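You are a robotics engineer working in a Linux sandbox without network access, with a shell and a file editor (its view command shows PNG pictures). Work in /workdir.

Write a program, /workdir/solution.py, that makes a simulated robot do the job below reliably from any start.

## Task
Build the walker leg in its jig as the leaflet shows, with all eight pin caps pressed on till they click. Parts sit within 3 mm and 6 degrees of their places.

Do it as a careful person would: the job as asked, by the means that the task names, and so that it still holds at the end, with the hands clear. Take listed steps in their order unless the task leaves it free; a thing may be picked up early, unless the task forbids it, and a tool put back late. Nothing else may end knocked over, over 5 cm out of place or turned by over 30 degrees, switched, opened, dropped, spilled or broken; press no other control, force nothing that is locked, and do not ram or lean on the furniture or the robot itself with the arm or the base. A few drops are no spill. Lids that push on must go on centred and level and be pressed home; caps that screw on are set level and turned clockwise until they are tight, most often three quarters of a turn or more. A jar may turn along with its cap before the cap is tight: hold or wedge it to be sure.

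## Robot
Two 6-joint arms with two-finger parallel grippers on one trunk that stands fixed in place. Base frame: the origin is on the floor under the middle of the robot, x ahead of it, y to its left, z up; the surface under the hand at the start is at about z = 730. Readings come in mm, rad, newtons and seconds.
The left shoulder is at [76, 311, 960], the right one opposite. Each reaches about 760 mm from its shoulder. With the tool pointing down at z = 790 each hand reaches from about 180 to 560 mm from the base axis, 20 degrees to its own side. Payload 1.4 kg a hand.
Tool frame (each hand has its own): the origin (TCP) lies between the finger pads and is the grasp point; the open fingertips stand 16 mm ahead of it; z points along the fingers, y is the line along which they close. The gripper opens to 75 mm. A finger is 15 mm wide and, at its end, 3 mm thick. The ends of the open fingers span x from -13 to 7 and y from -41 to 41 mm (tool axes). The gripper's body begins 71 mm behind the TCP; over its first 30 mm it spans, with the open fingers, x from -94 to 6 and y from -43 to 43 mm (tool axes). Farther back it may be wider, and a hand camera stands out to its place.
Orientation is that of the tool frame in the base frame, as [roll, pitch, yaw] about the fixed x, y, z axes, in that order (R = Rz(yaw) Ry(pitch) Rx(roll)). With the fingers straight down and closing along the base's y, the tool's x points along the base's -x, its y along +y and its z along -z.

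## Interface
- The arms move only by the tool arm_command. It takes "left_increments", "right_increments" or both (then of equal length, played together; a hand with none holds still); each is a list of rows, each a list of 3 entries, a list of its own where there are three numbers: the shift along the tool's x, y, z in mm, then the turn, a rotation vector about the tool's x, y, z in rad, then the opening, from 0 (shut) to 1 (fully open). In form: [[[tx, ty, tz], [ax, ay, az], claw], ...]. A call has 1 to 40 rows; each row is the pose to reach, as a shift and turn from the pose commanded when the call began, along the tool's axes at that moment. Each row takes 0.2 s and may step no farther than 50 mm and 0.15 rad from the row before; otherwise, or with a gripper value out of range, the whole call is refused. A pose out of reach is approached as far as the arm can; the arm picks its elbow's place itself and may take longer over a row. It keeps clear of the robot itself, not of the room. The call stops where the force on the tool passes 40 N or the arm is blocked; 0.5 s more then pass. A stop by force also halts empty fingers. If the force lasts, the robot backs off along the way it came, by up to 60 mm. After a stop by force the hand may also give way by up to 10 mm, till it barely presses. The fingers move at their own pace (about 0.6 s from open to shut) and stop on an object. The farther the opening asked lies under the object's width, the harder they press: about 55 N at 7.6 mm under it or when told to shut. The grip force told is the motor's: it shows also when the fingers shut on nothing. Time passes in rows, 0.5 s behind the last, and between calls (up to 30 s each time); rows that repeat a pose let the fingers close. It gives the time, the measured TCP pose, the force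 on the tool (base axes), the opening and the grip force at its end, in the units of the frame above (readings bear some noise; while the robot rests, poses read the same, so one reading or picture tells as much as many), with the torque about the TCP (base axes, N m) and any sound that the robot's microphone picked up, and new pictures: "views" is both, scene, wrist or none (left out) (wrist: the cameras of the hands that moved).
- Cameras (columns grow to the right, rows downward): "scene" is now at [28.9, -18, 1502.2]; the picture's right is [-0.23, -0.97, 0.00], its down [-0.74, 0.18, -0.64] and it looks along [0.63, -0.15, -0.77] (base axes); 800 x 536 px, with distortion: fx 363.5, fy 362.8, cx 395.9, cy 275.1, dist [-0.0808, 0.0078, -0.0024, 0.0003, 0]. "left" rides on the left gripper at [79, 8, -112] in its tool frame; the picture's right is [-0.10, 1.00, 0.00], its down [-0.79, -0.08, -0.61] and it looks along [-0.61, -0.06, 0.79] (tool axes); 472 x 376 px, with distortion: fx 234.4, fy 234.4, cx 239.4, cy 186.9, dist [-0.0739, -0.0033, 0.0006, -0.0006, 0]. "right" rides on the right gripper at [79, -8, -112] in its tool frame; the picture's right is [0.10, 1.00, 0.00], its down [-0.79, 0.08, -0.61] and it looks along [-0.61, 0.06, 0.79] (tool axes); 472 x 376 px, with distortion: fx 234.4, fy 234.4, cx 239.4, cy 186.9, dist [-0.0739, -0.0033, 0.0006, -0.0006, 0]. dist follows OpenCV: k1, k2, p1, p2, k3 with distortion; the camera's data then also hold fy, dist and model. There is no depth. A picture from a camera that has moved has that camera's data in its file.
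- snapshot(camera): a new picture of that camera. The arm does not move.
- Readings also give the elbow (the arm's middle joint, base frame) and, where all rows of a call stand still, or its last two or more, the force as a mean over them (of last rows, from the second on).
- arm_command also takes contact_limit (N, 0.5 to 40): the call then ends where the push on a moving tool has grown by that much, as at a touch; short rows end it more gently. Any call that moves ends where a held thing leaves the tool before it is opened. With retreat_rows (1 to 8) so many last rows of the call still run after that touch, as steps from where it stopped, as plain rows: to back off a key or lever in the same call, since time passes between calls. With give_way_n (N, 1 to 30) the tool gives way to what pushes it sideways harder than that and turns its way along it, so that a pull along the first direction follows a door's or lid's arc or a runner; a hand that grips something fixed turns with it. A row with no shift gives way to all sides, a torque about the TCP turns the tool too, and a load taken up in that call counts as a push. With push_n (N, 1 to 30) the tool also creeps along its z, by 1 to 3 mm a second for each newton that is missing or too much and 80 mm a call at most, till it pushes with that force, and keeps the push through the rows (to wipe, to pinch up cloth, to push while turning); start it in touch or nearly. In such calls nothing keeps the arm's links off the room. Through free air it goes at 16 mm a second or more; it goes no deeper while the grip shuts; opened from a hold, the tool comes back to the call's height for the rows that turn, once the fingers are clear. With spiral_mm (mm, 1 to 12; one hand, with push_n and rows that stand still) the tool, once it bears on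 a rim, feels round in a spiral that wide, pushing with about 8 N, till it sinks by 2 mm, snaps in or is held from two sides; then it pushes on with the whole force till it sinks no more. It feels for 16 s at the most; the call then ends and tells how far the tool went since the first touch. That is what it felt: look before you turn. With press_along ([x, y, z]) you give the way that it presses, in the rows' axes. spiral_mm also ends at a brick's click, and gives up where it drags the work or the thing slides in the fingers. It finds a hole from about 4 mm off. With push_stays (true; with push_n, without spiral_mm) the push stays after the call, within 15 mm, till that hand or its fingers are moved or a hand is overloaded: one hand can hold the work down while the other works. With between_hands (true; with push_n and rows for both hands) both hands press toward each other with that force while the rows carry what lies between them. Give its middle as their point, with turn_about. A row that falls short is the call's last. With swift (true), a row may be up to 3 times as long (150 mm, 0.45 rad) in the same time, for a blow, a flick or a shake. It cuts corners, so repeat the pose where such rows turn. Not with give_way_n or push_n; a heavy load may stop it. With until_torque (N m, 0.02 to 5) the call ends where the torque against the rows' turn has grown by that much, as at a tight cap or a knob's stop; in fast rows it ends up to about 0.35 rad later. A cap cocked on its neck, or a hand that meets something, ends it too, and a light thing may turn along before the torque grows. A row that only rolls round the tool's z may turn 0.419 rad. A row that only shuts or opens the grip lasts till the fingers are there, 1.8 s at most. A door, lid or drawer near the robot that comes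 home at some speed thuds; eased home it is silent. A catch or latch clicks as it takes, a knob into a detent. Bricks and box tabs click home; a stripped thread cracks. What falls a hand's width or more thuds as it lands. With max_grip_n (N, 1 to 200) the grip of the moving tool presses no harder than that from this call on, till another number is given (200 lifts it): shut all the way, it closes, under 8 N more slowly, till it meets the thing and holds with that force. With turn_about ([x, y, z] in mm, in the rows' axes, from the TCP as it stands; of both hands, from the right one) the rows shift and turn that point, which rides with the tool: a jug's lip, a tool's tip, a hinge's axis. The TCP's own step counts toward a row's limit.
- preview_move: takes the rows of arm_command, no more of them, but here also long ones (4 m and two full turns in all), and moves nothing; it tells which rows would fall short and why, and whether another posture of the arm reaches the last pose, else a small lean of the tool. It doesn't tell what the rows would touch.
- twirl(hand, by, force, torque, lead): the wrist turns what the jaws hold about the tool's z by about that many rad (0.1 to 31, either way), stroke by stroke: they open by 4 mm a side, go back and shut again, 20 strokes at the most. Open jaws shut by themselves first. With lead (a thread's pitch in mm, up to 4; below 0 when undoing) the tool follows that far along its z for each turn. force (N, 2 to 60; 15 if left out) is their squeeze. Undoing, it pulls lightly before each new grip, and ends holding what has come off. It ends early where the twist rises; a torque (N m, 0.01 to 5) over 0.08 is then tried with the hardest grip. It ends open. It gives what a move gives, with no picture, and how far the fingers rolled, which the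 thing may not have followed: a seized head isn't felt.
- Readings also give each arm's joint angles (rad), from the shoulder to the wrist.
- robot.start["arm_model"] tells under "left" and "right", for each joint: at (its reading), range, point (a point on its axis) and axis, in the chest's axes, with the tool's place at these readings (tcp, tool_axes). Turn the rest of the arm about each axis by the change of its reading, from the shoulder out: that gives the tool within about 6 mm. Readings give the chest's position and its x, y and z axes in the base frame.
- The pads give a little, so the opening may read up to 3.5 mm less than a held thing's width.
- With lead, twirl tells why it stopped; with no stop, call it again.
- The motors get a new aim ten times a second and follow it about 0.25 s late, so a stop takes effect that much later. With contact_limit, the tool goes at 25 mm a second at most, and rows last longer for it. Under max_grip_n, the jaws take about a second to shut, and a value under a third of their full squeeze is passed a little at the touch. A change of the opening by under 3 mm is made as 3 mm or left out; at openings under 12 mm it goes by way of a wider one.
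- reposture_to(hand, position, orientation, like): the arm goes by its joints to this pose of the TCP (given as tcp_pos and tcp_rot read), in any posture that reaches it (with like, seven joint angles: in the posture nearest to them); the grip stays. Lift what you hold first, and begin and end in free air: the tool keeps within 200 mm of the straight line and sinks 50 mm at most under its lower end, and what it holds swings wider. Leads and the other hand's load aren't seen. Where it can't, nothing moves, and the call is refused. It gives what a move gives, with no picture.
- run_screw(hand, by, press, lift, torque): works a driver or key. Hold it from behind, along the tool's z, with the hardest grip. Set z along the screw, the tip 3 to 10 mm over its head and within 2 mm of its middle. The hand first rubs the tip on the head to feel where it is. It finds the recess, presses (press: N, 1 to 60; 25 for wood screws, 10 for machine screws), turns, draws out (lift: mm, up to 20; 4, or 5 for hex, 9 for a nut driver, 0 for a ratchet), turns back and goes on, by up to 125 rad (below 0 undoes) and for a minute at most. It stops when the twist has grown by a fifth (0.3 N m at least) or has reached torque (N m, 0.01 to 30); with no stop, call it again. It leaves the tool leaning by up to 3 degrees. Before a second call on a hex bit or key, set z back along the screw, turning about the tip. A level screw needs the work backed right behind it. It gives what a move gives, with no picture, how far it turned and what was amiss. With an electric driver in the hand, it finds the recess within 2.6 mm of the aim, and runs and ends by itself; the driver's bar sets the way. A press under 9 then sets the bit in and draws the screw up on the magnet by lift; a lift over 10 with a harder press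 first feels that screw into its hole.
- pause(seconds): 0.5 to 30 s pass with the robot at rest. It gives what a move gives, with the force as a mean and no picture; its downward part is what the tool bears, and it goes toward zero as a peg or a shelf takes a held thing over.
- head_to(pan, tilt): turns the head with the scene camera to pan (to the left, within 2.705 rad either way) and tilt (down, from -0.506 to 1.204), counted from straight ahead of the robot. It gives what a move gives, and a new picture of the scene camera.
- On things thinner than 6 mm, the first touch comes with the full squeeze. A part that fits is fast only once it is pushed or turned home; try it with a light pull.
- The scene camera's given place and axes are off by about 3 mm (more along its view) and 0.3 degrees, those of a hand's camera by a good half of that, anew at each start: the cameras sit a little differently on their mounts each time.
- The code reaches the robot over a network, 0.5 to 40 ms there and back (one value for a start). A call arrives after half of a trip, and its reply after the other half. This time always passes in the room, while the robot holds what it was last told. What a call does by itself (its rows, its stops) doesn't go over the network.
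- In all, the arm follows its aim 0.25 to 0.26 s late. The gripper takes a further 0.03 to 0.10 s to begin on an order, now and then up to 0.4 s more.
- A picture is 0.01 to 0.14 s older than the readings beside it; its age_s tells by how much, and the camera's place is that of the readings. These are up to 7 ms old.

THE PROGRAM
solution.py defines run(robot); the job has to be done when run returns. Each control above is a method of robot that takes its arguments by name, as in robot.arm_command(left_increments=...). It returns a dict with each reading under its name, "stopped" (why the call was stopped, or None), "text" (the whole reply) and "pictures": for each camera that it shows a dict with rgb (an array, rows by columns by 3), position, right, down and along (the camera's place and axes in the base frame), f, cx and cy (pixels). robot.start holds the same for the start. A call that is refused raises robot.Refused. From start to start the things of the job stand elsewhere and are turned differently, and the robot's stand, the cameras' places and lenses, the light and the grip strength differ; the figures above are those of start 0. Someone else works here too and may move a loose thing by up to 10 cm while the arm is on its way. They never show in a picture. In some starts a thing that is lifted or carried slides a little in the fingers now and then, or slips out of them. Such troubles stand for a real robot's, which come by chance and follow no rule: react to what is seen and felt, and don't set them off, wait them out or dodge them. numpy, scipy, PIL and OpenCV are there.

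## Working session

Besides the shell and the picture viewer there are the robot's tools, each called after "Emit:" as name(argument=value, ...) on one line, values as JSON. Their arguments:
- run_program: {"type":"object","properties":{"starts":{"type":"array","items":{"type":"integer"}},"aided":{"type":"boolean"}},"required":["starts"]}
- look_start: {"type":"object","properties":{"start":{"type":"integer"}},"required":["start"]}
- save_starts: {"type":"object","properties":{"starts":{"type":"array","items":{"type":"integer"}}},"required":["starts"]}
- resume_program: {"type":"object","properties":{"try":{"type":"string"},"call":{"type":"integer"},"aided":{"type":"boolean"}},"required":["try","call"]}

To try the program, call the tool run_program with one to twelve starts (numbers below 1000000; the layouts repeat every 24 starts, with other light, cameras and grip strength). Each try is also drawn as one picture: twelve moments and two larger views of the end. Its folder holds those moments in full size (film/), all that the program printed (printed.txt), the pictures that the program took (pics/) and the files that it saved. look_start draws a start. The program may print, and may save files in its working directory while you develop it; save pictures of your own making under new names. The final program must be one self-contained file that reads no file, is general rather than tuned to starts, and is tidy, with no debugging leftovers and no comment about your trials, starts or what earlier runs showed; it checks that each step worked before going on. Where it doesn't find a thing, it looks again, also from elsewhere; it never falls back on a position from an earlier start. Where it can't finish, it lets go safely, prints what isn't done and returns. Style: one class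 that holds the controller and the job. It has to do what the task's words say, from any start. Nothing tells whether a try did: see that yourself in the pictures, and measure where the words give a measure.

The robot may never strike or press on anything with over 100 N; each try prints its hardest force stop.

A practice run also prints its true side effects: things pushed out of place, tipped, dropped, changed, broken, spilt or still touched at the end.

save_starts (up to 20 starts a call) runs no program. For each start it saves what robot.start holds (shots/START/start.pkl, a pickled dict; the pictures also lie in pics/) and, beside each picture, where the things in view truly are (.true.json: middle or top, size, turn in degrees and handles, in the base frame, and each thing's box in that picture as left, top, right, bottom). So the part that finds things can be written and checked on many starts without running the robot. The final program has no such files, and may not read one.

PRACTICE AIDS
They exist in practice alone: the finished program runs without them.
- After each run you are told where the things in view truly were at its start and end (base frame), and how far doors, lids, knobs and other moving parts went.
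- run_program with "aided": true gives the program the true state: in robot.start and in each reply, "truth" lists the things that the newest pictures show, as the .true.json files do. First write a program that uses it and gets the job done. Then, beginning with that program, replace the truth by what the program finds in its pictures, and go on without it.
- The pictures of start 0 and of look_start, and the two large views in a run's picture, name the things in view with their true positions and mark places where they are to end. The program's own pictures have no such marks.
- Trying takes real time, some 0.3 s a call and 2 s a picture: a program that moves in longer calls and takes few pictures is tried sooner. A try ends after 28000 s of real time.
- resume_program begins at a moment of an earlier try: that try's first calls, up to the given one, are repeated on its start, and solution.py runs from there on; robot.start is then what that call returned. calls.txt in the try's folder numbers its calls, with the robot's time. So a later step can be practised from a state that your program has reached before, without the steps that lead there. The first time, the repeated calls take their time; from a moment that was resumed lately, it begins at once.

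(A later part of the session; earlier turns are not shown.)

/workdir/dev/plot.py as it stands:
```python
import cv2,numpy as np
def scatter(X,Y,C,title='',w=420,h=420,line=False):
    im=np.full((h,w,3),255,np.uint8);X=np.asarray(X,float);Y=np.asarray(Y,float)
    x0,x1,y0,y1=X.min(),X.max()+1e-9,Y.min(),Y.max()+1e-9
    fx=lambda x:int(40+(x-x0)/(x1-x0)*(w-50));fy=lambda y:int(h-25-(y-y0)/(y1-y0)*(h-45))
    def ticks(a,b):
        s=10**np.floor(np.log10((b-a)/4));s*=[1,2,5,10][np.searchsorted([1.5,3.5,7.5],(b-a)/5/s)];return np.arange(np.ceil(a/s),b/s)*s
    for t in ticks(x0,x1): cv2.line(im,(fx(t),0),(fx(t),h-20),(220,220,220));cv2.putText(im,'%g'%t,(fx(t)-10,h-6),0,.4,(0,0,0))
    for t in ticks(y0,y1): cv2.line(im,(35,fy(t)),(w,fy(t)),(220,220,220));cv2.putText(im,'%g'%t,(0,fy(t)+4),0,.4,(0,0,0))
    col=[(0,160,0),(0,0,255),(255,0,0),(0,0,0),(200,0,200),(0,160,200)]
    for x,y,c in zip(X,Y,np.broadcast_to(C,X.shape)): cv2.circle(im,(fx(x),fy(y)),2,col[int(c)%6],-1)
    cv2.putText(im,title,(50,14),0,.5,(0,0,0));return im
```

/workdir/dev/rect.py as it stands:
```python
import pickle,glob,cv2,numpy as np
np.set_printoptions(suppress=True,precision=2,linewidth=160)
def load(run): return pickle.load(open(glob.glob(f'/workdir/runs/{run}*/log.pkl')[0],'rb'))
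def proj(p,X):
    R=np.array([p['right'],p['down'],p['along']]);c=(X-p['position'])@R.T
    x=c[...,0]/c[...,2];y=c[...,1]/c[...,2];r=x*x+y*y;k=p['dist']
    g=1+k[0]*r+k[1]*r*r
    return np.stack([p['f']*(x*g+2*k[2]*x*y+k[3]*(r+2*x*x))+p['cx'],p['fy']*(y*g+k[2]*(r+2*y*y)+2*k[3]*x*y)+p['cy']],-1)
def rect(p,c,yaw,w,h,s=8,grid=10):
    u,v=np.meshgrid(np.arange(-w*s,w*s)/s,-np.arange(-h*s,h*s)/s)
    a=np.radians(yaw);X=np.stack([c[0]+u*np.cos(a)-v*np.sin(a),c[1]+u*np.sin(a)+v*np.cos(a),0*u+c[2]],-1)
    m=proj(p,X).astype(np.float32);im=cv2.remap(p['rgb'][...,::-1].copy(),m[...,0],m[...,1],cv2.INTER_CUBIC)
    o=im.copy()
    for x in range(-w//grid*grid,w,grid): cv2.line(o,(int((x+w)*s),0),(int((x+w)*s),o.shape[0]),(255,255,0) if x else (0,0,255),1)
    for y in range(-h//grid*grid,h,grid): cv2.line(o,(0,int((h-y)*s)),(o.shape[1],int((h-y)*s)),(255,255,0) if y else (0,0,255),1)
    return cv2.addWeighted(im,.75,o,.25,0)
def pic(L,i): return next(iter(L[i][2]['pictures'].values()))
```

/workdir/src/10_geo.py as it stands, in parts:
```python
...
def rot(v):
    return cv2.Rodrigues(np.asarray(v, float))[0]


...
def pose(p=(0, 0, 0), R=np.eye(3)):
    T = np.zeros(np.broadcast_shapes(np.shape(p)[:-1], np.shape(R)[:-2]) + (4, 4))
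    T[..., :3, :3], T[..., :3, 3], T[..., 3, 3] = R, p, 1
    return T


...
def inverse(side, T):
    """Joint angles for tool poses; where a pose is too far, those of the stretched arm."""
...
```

```bash
cd /workdir; python3 - <<'E'
import pickle,numpy as np
L,V=pickle.load(open('runs/027_start24/log.pkl','rb'))
for i in (76,77,99): print(i,L[i][0],L[i][2]['text'].replace('\n','|')[-700:],'\n')
E
grep -B3 -A2 "did not get there" runs/026_start40/dbg.txt | cut -c1-150; sed -n 1,223p src/10_geo.py
```

```text
76 snapshot taken 

77 arm_command ct_force: [3.6, -2.8, 1.8]|left_moment: [0.01, 0.09, 0.01]|left_gripper_width: 38.6|left_grasp_force: 55.1|left_joint angles: [0.819, 1.395, 0.0, 0.372, 1.503, 2.37, 1.597]|left_elbow: [250.9, 96.0, 1005.9]|right_tcp_pos: [250.3, -480.0, 982.7]|right_tcp_rot: [-3.133, 0.005, 3.136]|right_contact_force: [1.3, 0.8, -0.4]|right_moment: [0.0, -0.01, -0.02]|right_gripper_width: 75.0|right_grasp_force: 0.1|right_joint angles: [-0.654, 0.08, 0.0, 1.731, 1.321, 1.574, -0.649]|right_elbow: [93.1, -324.9, 1223.0]|left joints allow a turn about the tool's z of: [0.0, -0.349]|chest position: [-0.0, 0.1, 959.9]|chest axes: [[1.0, 0.0, 0.0], [0.0, 1.0, 0.0], [0.0, 0.0, 1.0]]|head pan, tilt: [0.002, 1.049] 

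99 arm_command  [-0.8, -0.7, 0.3]|left_moment: [0.02, 0.04, 0.04]|left_gripper_width: 51.7|left_grasp_force: 0.0|left_joint angles: [-0.634, 0.108, 0.0, 1.716, 1.325, 1.618, -0.611]|left_elbow: [99.1, 329.0, 1222.2]|right_tcp_pos: [502.3, -83.9, 840.6]|right_tcp_rot: [2.822, 0.48, -1.744]|right_contact_force: [4.6, 1.5, -0.3]|right_moment: [-0.06, 0.08, 0.05]|right_gripper_width: 75.0|right_grasp_force: 0.0|right_joint angles: [0.342, 1.295, 0.0, 0.346, 1.569, 1.005, -1.155]|right_elbow: [318.1, -208.0, 1032.1]|right joints allow a turn about the tool's z of: [0.0, -0.873]|chest position: [0.1, 0.1, 959.9]|chest axes: [[1.0, 0.0, -0.0001], [0.0, 1.0, 0.0], [0.0001, 0.0, 1.0]]|head pan, tilt: [0.002, 1.049] 

106 DONE foot 
109 cal right 1 jig 0.69 n1012 chi9 
111 cal right 2 jig 0.70 n775 chi5 
112 SETBACK the arm did not get there 
115 cal right 1 jig 0.67 n999 chi2 
117 cal right 2 jig 0.70 n814 chi2 
"""Builds the walker leg in its jig: blocks, sole, links and pin caps, in the leaflet's order.

Lengths are in mm, angles in rad. Poses are 4 x 4 matrices in the base frame unless said otherwise.
"""
import re
from types import SimpleNamespace as Record

import cv2
import numpy as np
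from scipy.spatial.transform import Rotation

X, Y, Z = np.eye(3)
TABLE, BOARD = 730.0, 742.0
BOARD_SIZE, JIG_SIZE = np.array([700.0, 320.0]), np.array([300.0, 118.0])


# ---------------------------------------------------------------- rigid motions

def rot(v):
    return cv2.Rodrigues(np.asarray(v, float))[0]


def about(axis, angle):
    """Rotations about a coordinate axis (0, 1, 2), for one angle or an array of them."""
    R = np.zeros(np.shape(angle) + (3, 3))
    i, j = (axis + 1) % 3, (axis + 2) % 3
    R[..., axis, axis] = 1
    R[..., i, i] = R[..., j, j] = np.cos(angle)
    R[..., j, i] = np.sin(angle)
    R[..., i, j] = -R[..., j, i]
    return R


def pose(p=(0, 0, 0), R=np.eye(3)):
    T = np.zeros(np.broadcast_shapes(np.shape(p)[:-1], np.shape(R)[:-2]) + (4, 4))
    T[..., :3, :3], T[..., :3, 3], T[..., 3, 3] = R, p, 1
    return T


def inv(T):
    R = np.swapaxes(T[..., :3, :3], -1, -2)
    return pose(-(R @ T[..., :3, 3:])[..., 0], R)


def apply(T, points):
    """Points (n x 3) moved by one pose or by each of many."""
    return np.asarray(points, float) @ np.swapaxes(T[..., :3, :3], -1, -2) + T[..., None, :3, 3]


def shifted(T, d):
    return pose(T[..., :3, 3] + d, T[..., :3, :3])


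def nudged(T, d):
    """T shifted by d[:3] and turned about its own origin by d[3:], both in the outer axes."""
    return pose(T[:3, 3] + d[:3], rot(d[3:]) @ T[:3, :3])


def gap(A, B):
    """The nudge that takes A to B."""
    return np.r_[B[:3, 3] - A[:3, 3], Rotation.from_matrix(B[:3, :3] @ A[:3, :3].T).as_rotvec()]


def norm(v):
    return np.linalg.norm(v, axis=-1)


def unit(v):
    return v / np.maximum(norm(v), 1e-9)[..., None]


def grid(*axes):
    return np.stack(np.meshgrid(*axes, indexing='ij'), -1).reshape(-1, len(axes))


def batches(rows, size):
    return np.array_split(rows, len(rows) // size + 1)


# ---------------------------------------------------------------- the arm

LIMITS = np.array([[-2.583, -1.535, 0.4, -1.535, 0.035, -2.059], [3.019, 2.059, 2.95, 1.535, 3.106, 2.059]])
WRIST = np.array([-44, 0, -166.3])
UPPER_ARM, FOREARM = 264.0, np.hypot(245, 60)
STICTION = np.array([2.3, 9.0, 7.0, 6.0, 4.5, 3.5]) * 1e-3
STIFFNESS = np.array([80, 80, 80, 11, 12, 12.0])
SHOULDER_PLAY = 2.5e-3
OPEN = 75.0
STRETCHED = 0.8  # with its elbow bent less than this, an arm strays from its readings while it moves


def shoulder(side):
    return np.array([60, 300 * side, 960.0])


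def chain(side, q):
    """The tool's pose for six joint angles, and a point on each joint's axis and that axis."""
    q = np.moveaxis(q, -1, 0)
    steps = (((0, 0, 0), 2, -side, q[0]), ((20, 0, 0), 1, 1, q[1]), ((0, 0, UPPER_ARM), 1, 1, q[2] - np.pi / 2),
             ((245, 0, 60), 1, 1, q[3]), ((74, 0, 0), 2, side, q[4] - np.pi / 2), ((0, 0, 0), 0, -side, q[5]))
    p, R, points, axes = shoulder(side), np.eye(3), [], []
    for offset, axis, sense, angle in steps:
        p = p + R @ np.array(offset, float)
        R = R @ about(axis, sense * angle)
        points.append(p)
        axes.append(sense * R[..., axis])
    R = R @ about(1, np.pi / 2)
    return pose(p - R @ WRIST, R), points, axes


def forward(side, q):
    return chain(side, q)[0]


def inverse(side, T):
    """Joint angles for tool poses; where a pose is too far, those of the stretched arm."""
    w = T[..., :3, 3] + T[..., :3, :3] @ WRIST - shoulder(side)
    heading = np.arctan2(w[..., 1], w[..., 0])
    R = about(2, -heading) @ T[..., :3, :3]
    swing, dip = np.arcsin(np.clip(R[..., 1, 2], -1, 1)), np.arctan2(-R[..., 2, 2], R[..., 0, 2])
    x = np.swapaxes(about(1, dip) @ about(2, swing), -1, -2) @ R[..., :1]
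    out, up = norm(w[..., :2]) - 20 - 74 * np.cos(dip), w[..., 2] + 74 * np.sin(dip)
    d = np.clip(np.hypot(out, up), 20, UPPER_ARM + FOREARM - 0.01)
    lift = np.arctan2(out, up) - np.arccos((UPPER_ARM ** 2 + d * d - FOREARM ** 2) / (2 * UPPER_ARM * d))
    bend = np.arccos((d * d - UPPER_ARM ** 2 - FOREARM ** 2) / (2 * UPPER_ARM * FOREARM)) + np.arctan2(60, 245)
    return np.stack([-side * heading, lift, bend, dip - lift - bend + np.pi / 2, np.pi / 2 + side * swing,
                     -side * np.arctan2(x[..., 1, 0], -x[..., 2, 0])], -1)


def gravity(side, q):
    """Rough torque of the arm's weight on each joint, in tens of N m."""
    T, points, axes = chain(side, q)
    centres = [(points[j] + points[j + 1]) / 2 for j in (1, 2, 3)] + [points[4] + 75 * T[:3, 2]]
    loads = list(zip(centres, (13.7, 9.8, 4.4, 9.8), (1, 2, 3, 5)))
    return np.array([sum(w * (a[1] * (c - p)[0] - a[0] * (c - p)[1]) for c, w, last in loads if j <= last)
                     for j, (p, a) in enumerate(zip(points, axes))]) / 1e4


def leverage(side, q, point):
    """The joints' torques, in N m, for each newton that the tool exerts at a point."""
    _, points, axes = chain(side, q)
    return np.cross(axes, point - np.array(points)) / 1000


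def reach_margin(q):
    return np.minimum(q - LIMITS[0], LIMITS[1] - q).min(-1)


def stretch(q):
    """A measure of how far an arm is stretched, of which a row may change one unit."""
    return (np.maximum(STRETCHED + 0.1 - q[..., 2], 0) / 0.1) ** 2


def slant(side, T):
    """A nudge for each mm of height over T that keeps all joints turning one way, so that their friction stays the same."""
    ways = np.c_[np.tile(unit(Z - T[2, 1] * T[:3, 1]), (27, 1)), 1.2e-3 * grid(*[(-1, 0, 1)] * 3)]
    near, far = (inverse(side, np.array([nudged(T, height * way) for way in ways])) for height in (10, 45))
    steady = (np.abs(near - inverse(side, T)) / STICTION).min(1)
    return ways[(steady + 20 * np.minimum(reach_margin(far) - 0.12, 0)).argmax()]


def tool_turn(heading, pitch=0.0, roll=0.0):
    """Fingers down, the camera on the side opposite the heading; pitch leans the fingers toward the heading."""
    return about(2, heading) @ about(1, -np.asarray(pitch)) @ about(0, roll) @ np.diag([-1.0, 1.0, -1.0])


def trunk_gap(T):
    """Rough room between the hand and the bar that carries the arms."""
    p = apply(T, [(0, 0, 0), (87, 0, -121), (-44, 0, -110), (-94, 0, -70), WRIST])
    return (np.hypot(np.maximum(p[..., 0] - 150, 0), p[..., 2] - 850) - [63, 35, 89, 66, 60]).min(-1)


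def trunk_hides(eye, point):
    """Whether that bar may stand between a camera and a point."""
    share = np.clip((eye[..., 2] - 876) / (eye[..., 2] - point[..., 2]), 0, 1)
    return eye[..., 0] + share * (point - eye)[..., 0] < 166


# What is estimated of each arm: joint offsets, joint sag under weight, the stand, the camera's mount,
# and a rest of error at the tool that holds only near the present posture.
OFFSET, SAG, STAND, MOUNT, REST = slice(0, 6), slice(6, 12), slice(12, 18), slice(18, 24), slice(24, 30)
ERROR_MEAN = np.r_[np.zeros(6), np.radians([0, 0.4, 0.7, 2, 4, 0]), np.zeros(18)]
ERROR_SPREAD = np.r_[np.radians([1.5, 1.5, 1.5, 3, 3, 3, 1e-3, 0.3, 0.4, 1.2, 2, 1e-3]), 7, 7, 5, np.radians([0.7] * 3),
                     [1.3] * 3, np.radians([0.2] * 3), [0.45] * 3, np.radians([0.12] * 3)]


def stand(side, error):
    return nudged(pose(shoulder(side)), error[STAND]) @ pose(-shoulder(side))


def true_tool(side, q, error, load):
    return nudged(stand(side, error) @ forward(side, q + error[OFFSET] + error[SAG] * load), error[REST])


def joints_for(side, T, error, load=0.0):
    """The joint readings at which the tool truly stands at T."""
    T = pose(T[..., :3, 3] - error[REST][:3], rot(-error[REST][3:]) @ T[..., :3, :3])
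    return inverse(side, inv(stand(side, error)) @ T) - error[OFFSET] - error[SAG] * load


# A finger's outline in the tool's x and z, and how thick it is along z.
FINGER = np.array([(7, -71), (7, 16), (-4.5, 16), (-27, -11), (-53, -35), (-75, -48), (-92, -53), (-94, -71)], float)


def thickness(z):
    return np.interp(z, [-71, -60, -9, 6, 16], [28, 27, 6.5, 3.3, 2])


def along(line, step):
    """Points along a polyline, at most a step apart."""
    return np.vstack([np.linspace(a, b, int(norm(b - a) / step) + 2) for a, b in zip(line, line[1:])])


def fingers(width, outline):
    x, z = outline.T
    return np.vstack([np.c_[x, side * (width / 2 + share * thickness(z)), z] for side in (-1, 1) for share in (0, 1)])


FINGER_END = along(np.array([(7, -20), (7, 16), (-4.5, 16), (-27, -11)]), 4)
FINGER_ROOT = np.vstack([along(np.array([(7, -35), (7, -71)]), 18), along(FINGER[3:], 18)[1:]])
HAND_BODY = np.vstack([grid([-94, -69, -44, -19, 6], [-48, -24, 0, 24, 48], [-71]),
                       grid([74], [-20, 0, 20], [-116]), grid([89], [-20, 0, 20], [-106]),
                       grid([101], [-20, 0, 20], [-122]), grid([30, 55], [0], [-116])])
```

```bash
cd /workdir; cat dev/lib.py | head -30; python3 - <<'E'
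exec(open('/workdir/dev/lib.py').read())
np.set_printoptions(precision=2,suppress=True,linewidth=150)
for run,i in (('027_start24',77),('027_start24',99),('026_start40',112)):
    L,V=pickle.load(open(f'runs/{run}/log.pkl','rb'))
    n,k,r=L[i]; side='left' if k.get('left_increments') else 'right'; s=1 if side=='left' else -1
    j=i-1
    while L[j][0]!='arm_command': j-=1
    p=L[j][2]; T0=pose(p[side+'_tcp_pos'],Rotation.from_euler('xyz',p[side+'_tcp_rot']).as_matrix())
    rows=k[side+'_increments']; print(run,i,'dt',r['t']-p['t'],len(rows))
    for a in list(range(0,len(rows),4))+[len(rows)-1]:
        T=T0@pose(rows[a][0],rot(rows[a][1])); print('  ',a,T[:3,3].round(),inverse(s,T))
    print('   got',r[side+'_tcp_pos'],r[side+'_joint angles'])
E
```

```text
import sys,pickle,time,glob;sys.path.insert(0,'/workdir/dev')
from rect import load
from eng import sheet
from plot import scatter
exec(''.join(open(f).read() for f in sorted(glob.glob('/workdir/src/[0-9]*.py'))))
exec(open('/workdir/dev/harness.py').read())
def readT(r,h): return pose(r[h+'_tcp_pos'],Rotation.from_euler('xyz',r[h+'_tcp_rot']).as_matrix())
def state(d,i):
    b=LegBuilder.__new__(LegBuilder); b.__dict__.update(pickle.load(open(f'/workdir/runs/{d}/state{i}.pkl','rb'))); b.kinds=catalogue()
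    for t in b.loose+[a.held for a in b.arms if a.held]: t.kind=b.kinds[t.kind.name]
    b.log=lambda *a:print(a[0]); return b
027_start24 77 dt 7.799999999999983 34
   0 [614. 137. 805.] [0.43 1.19 0.76 0.85 2.3  1.08]
   4 [608. 126. 816.] [0.45 1.2  0.69 0.94 2.3  1.11]
   8 [600. 111. 823.] [0.48 1.22 0.62 1.01 2.31 1.15]
   12 [597. 104. 827.] [0.49 1.23 0.58 1.06 2.31 1.17]
   16 [593.  97. 831.] [0.51 1.25 0.54 1.1  2.31 1.19]
   20 [589.  90. 834.] [0.52 1.26 0.49 1.14 2.31 1.21]
   24 [585.  84. 838.] [0.54 1.27 0.45 1.18 2.31 1.22]
   28 [497.  43. 826.] [0.7  1.3  0.45 1.49 2.34 1.44]
   32 [468.  -3. 798.] [0.81 1.36 0.44 1.48 2.35 1.59]
   33 [465.  -1. 780.] [0.81 1.4  0.44 1.47 2.35 1.59]
   got [469.9, -7.8, 798.2] [0.819, 1.395, 0.0, 0.372, 1.503, 2.37, 1.597]
027_start24 99 dt 8.099999999999994 35
   0 [436.  -7. 850.] [ 0.89  1.11  0.79  1.51  1.99 -1.84]
   4 [451. -25. 839.] [ 0.78  1.13  0.72  1.49  1.8  -1.71]
   8 [462. -32. 837.] [ 0.72  1.15  0.65  1.49  1.68 -1.63]
   12 [472. -40. 835.] [ 0.65  1.17  0.6   1.49  1.56 -1.55]
   16 [479. -46. 833.] [ 0.6   1.19  0.55  1.49  1.47 -1.48]
   20 [487. -52. 833.] [ 0.55  1.21  0.51  1.49  1.37 -1.42]
   24 [494. -56. 835.] [ 0.5   1.22  0.48  1.49  1.3  -1.36]
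   28 [501. -70. 833.] [ 0.42  1.24  0.45  1.49  1.14 -1.25]
   32 [504. -84. 837.] [ 0.34  1.26  0.44  1.5   0.99 -1.15]
   34 [504. -84. 843.] [ 0.34  1.25  0.42  1.52  0.99 -1.15]
   got [502.3, -83.9, 840.6] [0.342, 1.295, 0.0, 0.346, 1.569, 1.005, -1.155]
026_start40 112 dt 5.900000000000006 24
   0 [377. -22. 866.] [ 0.73  0.72  1.29  1.04  1.56 -0.15]
   4 [388. -26. 869.] [ 0.75  0.8   1.15  1.17  1.58 -0.55]
   8 [400. -25. 872.] [ 0.77  0.87  1.02  1.31  1.6  -0.95]
   12 [409. -17. 873.] [ 0.8   0.95  0.88  1.44  1.63 -1.35]
   16 [420.   2. 871.] [ 0.82  1.03  0.74  1.54  1.65 -1.74]
   20 [429.  21. 867.] [ 0.83  1.07  0.67  1.54  1.66 -1.94]
   23 [433.  30. 866.] [ 0.83  1.09  0.64  1.54  1.66 -2.04]
   got [434.1, 28.2, 864.0] [0.829, 1.087, 0.0, 0.654, 1.529, 1.663, -2.039]
```

```bash
cd /workdir; cp -r src src_old_ctx8; sed -n 140,282p src/45_survey.py; cat dev/ed.py; cat dev/harness.py dev/full.py
```

```text
        for _ in range(14 if name == 'cap' else 5):
            i = np.unravel_index(peaks.argmax(), peaks.shape)
            if peaks[i] > 0.15:
                leads.append(Record(name=name, xy=cells[i], score=peaks[i]))
            peaks[norm(cells - cells[i]) < (13 if name == 'cap' else 24)] = 0
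    return sorted(leads, key=lambda lead: -lead.score)


def ways_to_lie(kind, R, xy, platforms):
    """How a part turned by R may lie about a place: flat on a platform, flat beside it or tipped over an edge of it.

    A platform is (pose, size, height of its top, height of the ground). Gives attitudes, heights and beliefs.
    """
    for T, size, top, ground in platforms:
        out = beyond(T, size, xy)
        if out.max() < 15:
            yield R, top, belief((6, 6, 1.5), (0.015, 0.015, 0.1))
        if out.max() > -10 and ground == TABLE:
            yield R, ground, belief((6, 6, 1.5), (0.015, 0.015, 0.1))
        for axis in (0, 1):
            away = T[:3, axis] * np.sign((xy - T[:2, 3]) @ T[:2, axis])
            half = np.ptp(kind.body.hull @ R.T @ away) / 2
            if -15 < out[axis] < half + 10 and out[1 - axis] < 15 and half > 10:
                tilt = np.arcsin(min((top - ground) / (half + np.clip(out[axis], 0.1 * half, 0.9 * half)), 0.6))
                yield rot(tilt * np.cross(Z, away)) @ R, ground, belief((6, 6, 2.5), (0.05, 0.12, 0.1), np.c_[away, np.cross(Z, away), Z])


def misfit(kind, T, platforms):
    """By how many mm a part in a pose would sink into a platform or have its weight on the wrong side of an edge."""
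    points, centre = apply(T, kind.body.hull), apply(T, [kind.centre])[0]
    lowest, worst = points[:, 2].min(), 0.0
    for P, size, top, ground in platforms:
        out = beyond(P, size, centre[:2]).max()
        if abs(lowest - top) < 5:
            worst = max(worst, out)
        elif lowest < top:
            worst = max(worst, -out, np.minimum(top - points[:, 2] - 1.5, -beyond(P, size, points[:, :2]).max(1)).max())
    return worst


def in_line(view, T, centre, point):
    """T shifted, at its height, so that the camera sees its centre in line with a point."""
    eye, centre = view.T[:3, 3], apply(T, [centre])[0]
    return shifted(T, eye + (point - eye) * (centre[2] - eye[2]) / (point[2] - eye[2]) - centre)


def board_tint(view, pixel):
    """The tint of the board near a pixel."""
    tint = tints(view.rgb[::4, ::4])
    far = norm(grid(*[np.arange(0, n, 4) for n in view.free.shape])[:, ::-1] - pixel).reshape(tint.shape[:2])
    weights = greenness(tint) * (norm(tint[..., 1:]) < 0.45) / (far + 20) ** 3 + 1e-12
    return np.tensordot(weights, tint, 2) / weights.sum()


def colour_match(view, kind, T):
    """How well the colours within and about a part's outline agree with it."""
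    inner, near, far = (silhouette(view, [(kind.body, T)], grow) & view.free for grow in (-2, 2, 5))
    if not inner.any() or not (far & ~near).any():
        return 0.0
    inner, outer = tints(view.rgb[inner]), tints(view.rgb[far & ~near])
    if kind.name in HUES:
        return ramp(likeness(inner, kind.name).mean() - likeness(outer, kind.name).mean(), 0.1, 0.45)
    lighter, greener, warmer = (inner - board_tint(view, project(view, T[:3, 3]))).T
    if kind.name == 'hip':
        return ramp(np.median(lighter), 0.25, 0.52)
    if kind.name == 'cap':
        return ramp(np.median(lighter), 0.45, 0.18) * ramp(np.median(outer[:, 0]) - np.percentile(inner[:, 0], 15), 0.05, 0.25)
    return (ramp(np.percentile(lighter, 90), 0.9, 0.62) * ramp(np.percentile(greener, 85), -0.03, -0.08)
            * ramp(np.percentile(np.abs(warmer), 70), 0.17, 0.08))


def appraise(view, kind, T, prior, platforms, others, least_colour=0.0):
    """Fits a part near a pose; the fit's merit tells how well edges, colours and support agree."""
    found = fit(view, [(kind.body, np.eye(4))], T, prior, (4, 3) + FINE, others)
    merit = (found.score + found.all_round) / 2 * max(colour_match(view, kind, found.T), least_colour)
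    merit -= 0.03 * max(misfit(kind, found.T, platforms) - 1.5, 0)
    return Record(kind=kind, name=kind.name, T=found.T, xy=apply(found.T, [kind.centre])[0, :2], merit=merit)


def refind(view, thing, spread, others, least_colour=0.0):
    """Fits a part that was seen before and may seem to lie off by about so many mm."""
    kind, cap = thing.kind, thing.name == 'cap'
    prior = belief((spread, spread, 1 if cap else 1.6), (0.012, 0.012, 0.02 * spread))
    swung = slide(view, [(kind.body, np.eye(4))], thing.T, int(3 * spread))[0]
    starts = thing.T, in_line(view, thing.T, kind.centre, apply(swung, [kind.centre])[0])
    return max((appraise(view, kind, T, prior, (), others, least_colour) for T in starts), key=lambda found: found.merit)


CAP_ATTITUDES = [np.eye(3)] + [about(2, yaw) @ about(1, np.pi / 2) for yaw in np.arange(12) * np.pi / 12]


def reversed_cap(view, T):
    """How much a dark middle in the end that the camera faces, or the lack of one, speaks for a cap being the other way round."""
    facing = T[:3, 2] @ unit(view.T[:3, 3] - T[:3, 3])
    rings = [np.c_[circle(0, 0, r), np.full(24, 12.0 * (facing > 0))] for r in (1.5, 4.8)]
    middle, rim = (tints(at(view.rgb, project(view, apply(T, ring))))[:, 0].mean() for ring in rings)
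    return (rim - middle - 0.08 - 0.1 * abs(T[2, 2])) * np.sign(facing) * (abs(facing) > 0.45)


def overlap(a, b):
    """Whether two finds claim the same place."""
    return any(cv2.pointPolygonTest(convex(apply(one.T, one.kind.body.hull)[:, :2]), tuple(other.xy), True) > -3 for one, other in ((a, b), (b, a)))


def alike(a, b):
    """Whether two finds are of one kind of part in much the same pose."""
    turns = (a.T @ a.kind.symmetries)[:, :3, :3] * b.T[:3, :3]
    return a.name == b.name and norm(a.xy - b.xy) < 8 and (a.name == 'cap' or turns.sum((1, 2)).max() > 2.85)


def propped(view, guess, platforms, others):
    """Fits a part that may lean or lie on another one."""
    kind, centre = guess.kind, apply(guess.T, [guess.kind.centre])[0]
    T = in_line(view, shifted(guess.T, 5 * Z), kind.centre, centre)
    T = fit(view, [(kind.body, np.eye(4))], T, belief((8, 8, 7), 0.25), COARSE, others).T
    drop = min((level - apply(T, kind.body.hull)[:, 2].min() for _, _, *levels in platforms for level in levels), key=abs)
    if drop > -5:
        T = in_line(view, shifted(T, drop * Z), kind.centre, apply(T, [kind.centre])[0])
    found = appraise(view, kind, T, belief((4, 4, 1), 0.04), platforms, others)
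    found.merit -= 0.12
    return found


def identify(view, kind, xy, rests, platforms, others):
    """The ways in which a part of a kind may lie about a place, as fits, the likeliest first."""
    fits = []
    for number, rest in enumerate(rests):
        repeats = (kind.symmetries[:, :3, :3] @ rest[2, :3] @ rest[2, :3] > 0.999).sum()
        families = {}
        for yaw in np.arange(0, 2 * np.pi / repeats - 1e-6, min(5 / kind.radius, 0.2)):
            for R, level, prior in ways_to_lie(kind, about(2, yaw) @ rest[:3, :3], xy, platforms):
                T = in_line(view, shifted(resting(kind.body, R), (*xy, level)), kind.centre, np.r_[xy, BOARD + 7])
                swung, vote = slide(view, [(kind.body, np.eye(4))], T, 7 if kind.name == 'cap' else 20)
                T = in_line(view, T, kind.centre, apply(swung, [kind.centre])[0])
                families.setdefault((level, R[2] @ rest[2, :3] > 0.999), []).append((vote - 0.01 * misfit(kind, T, platforms), T, prior))
        for family in families.values():
            for _, T, prior in sorted(family, key=lambda guess: -guess[0])[:3]:
                fits.append(appraise(view, kind, T, prior, platforms, others))
                fits[-1].merit -= 0.06 * (number > 0)
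    best = max(fits, key=lambda found: found.merit, default=None)
    if best and kind.name != 'cap' and 0.2 < best.merit < CREDIBLE[kind.name] + 0.25:
        fits.append(propped(view, best, platforms, others))
    return sorted(fits, key=lambda found: -found.merit)
def sub(p,*pairs):
    p='/workdir/src/'+p; s=open(p).read()
    for a,b in pairs:
        if isinstance(a,tuple): i=s.index(a[0]); a=s[i:s.index(a[1],i+1)] if a[1] else s[i:]
        assert a in s,(p,a[:60]); s=s.replace(a,b)
    open(p,'w').write(s)


import pickle, time, traceback, os
np.set_printoptions(suppress=True, precision=2, linewidth=170)
def show(d): return '[%.1f %.1f %.1f|%.2f %.2f %.2f]' % (*d[:3], *np.degrees(d[3:]))
LIMIT_CALLS = 900
class Logged:
    def __init__(s, robot): s.r = robot; s.start = robot.start; s.Refused = robot.Refused; s.log = [('start', {}, robot.start)]; s.views = {}
    def __getattr__(s, name):
        def f(**k):
            if len(s.log) > LIMIT_CALLS: raise TimeoutError('calls')
            r = getattr(s.r, name)(**k); s.log.append((name, k, r)); return r
        return f
    def save(s):
        for i, (n, k, r) in enumerate(s.log):
            if r.get('pictures'): s.log[i] = (n, k, dict(r, pictures={c: dict(p, rgb=cv2.imencode('.png', p['rgb'])[1]) for c, p in r['pictures'].items()}))
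        pickle.dump((s.log, s.views), open('log.pkl', 'wb'))
def truth(robot, name): 
    return [pose([*t['centre'][:2], t['foot_top_z'][0]], about(2, np.radians(t['yaw']))) for t in robot.start['truth'] if t['name'] == name]
def overlay(view, bodies, others=(), sc=3, name=None):
    im = cv2.resize((255 * (view.rgb[..., ::-1] / 255.) ** .7).astype(np.uint8), None, fx=sc, fy=sc, interpolation=cv2.INTER_CUBIC)
    for i, b in enumerate(bodies):
        e = seen_edges(view, [b], [o for o in bodies if o is not b])
        for x, y in (project(view, e[:, :3]) + .5) * sc - .5: cv2.circle(im, (int(x * 16), int(y * 16)), 12, (255, 0, 255), -1, cv2.LINE_AA, 4)
    if name: cv2.imwrite(name + '.jpg', im[:270 * sc])
    return im
NAME={'hip block':'hip','knee block':'knee','foot block':'foot','foot sole':'sole','thigh link':'thigh','shin link':'shin','pin cap':'cap'}
def _log(self, tag, d=None, view=None, arm=None, what='v'):
    n = len(self.robot.log) - 1
    if tag:
        with open('dbg.txt', 'a') as f: print(n, tag, '' if d is None else show(d), file=f)
    if view is not None:
        bodies = self.standing() + ([(arm.held.kind.body, self.carried(arm))] if arm and arm.held else []) + [(t.kind.body, t.T) for t in self.loose]
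        self.robot.views[n] = dict(T=view.T, free=np.packbits(view.free), what=what, bodies=[([k for k in SHAPES if SHAPES[k] is b][0], T) for b, T in bodies])
if 'LegBuilder' in globals(): LegBuilder.log = _log


def run(robot):
    robot = Logged(robot); b = LegBuilder(robot); t0 = time.process_time()
    try:
        b.build(); b.finish()
    except Exception:
        with open('dbg.txt', 'a') as f: traceback.print_exc(file=f)
        print('EXCEPTION')
    b.log('END filled %d cpu %.0f' % (len(b.built) - 1, time.process_time() - t0))
    robot.save()
```

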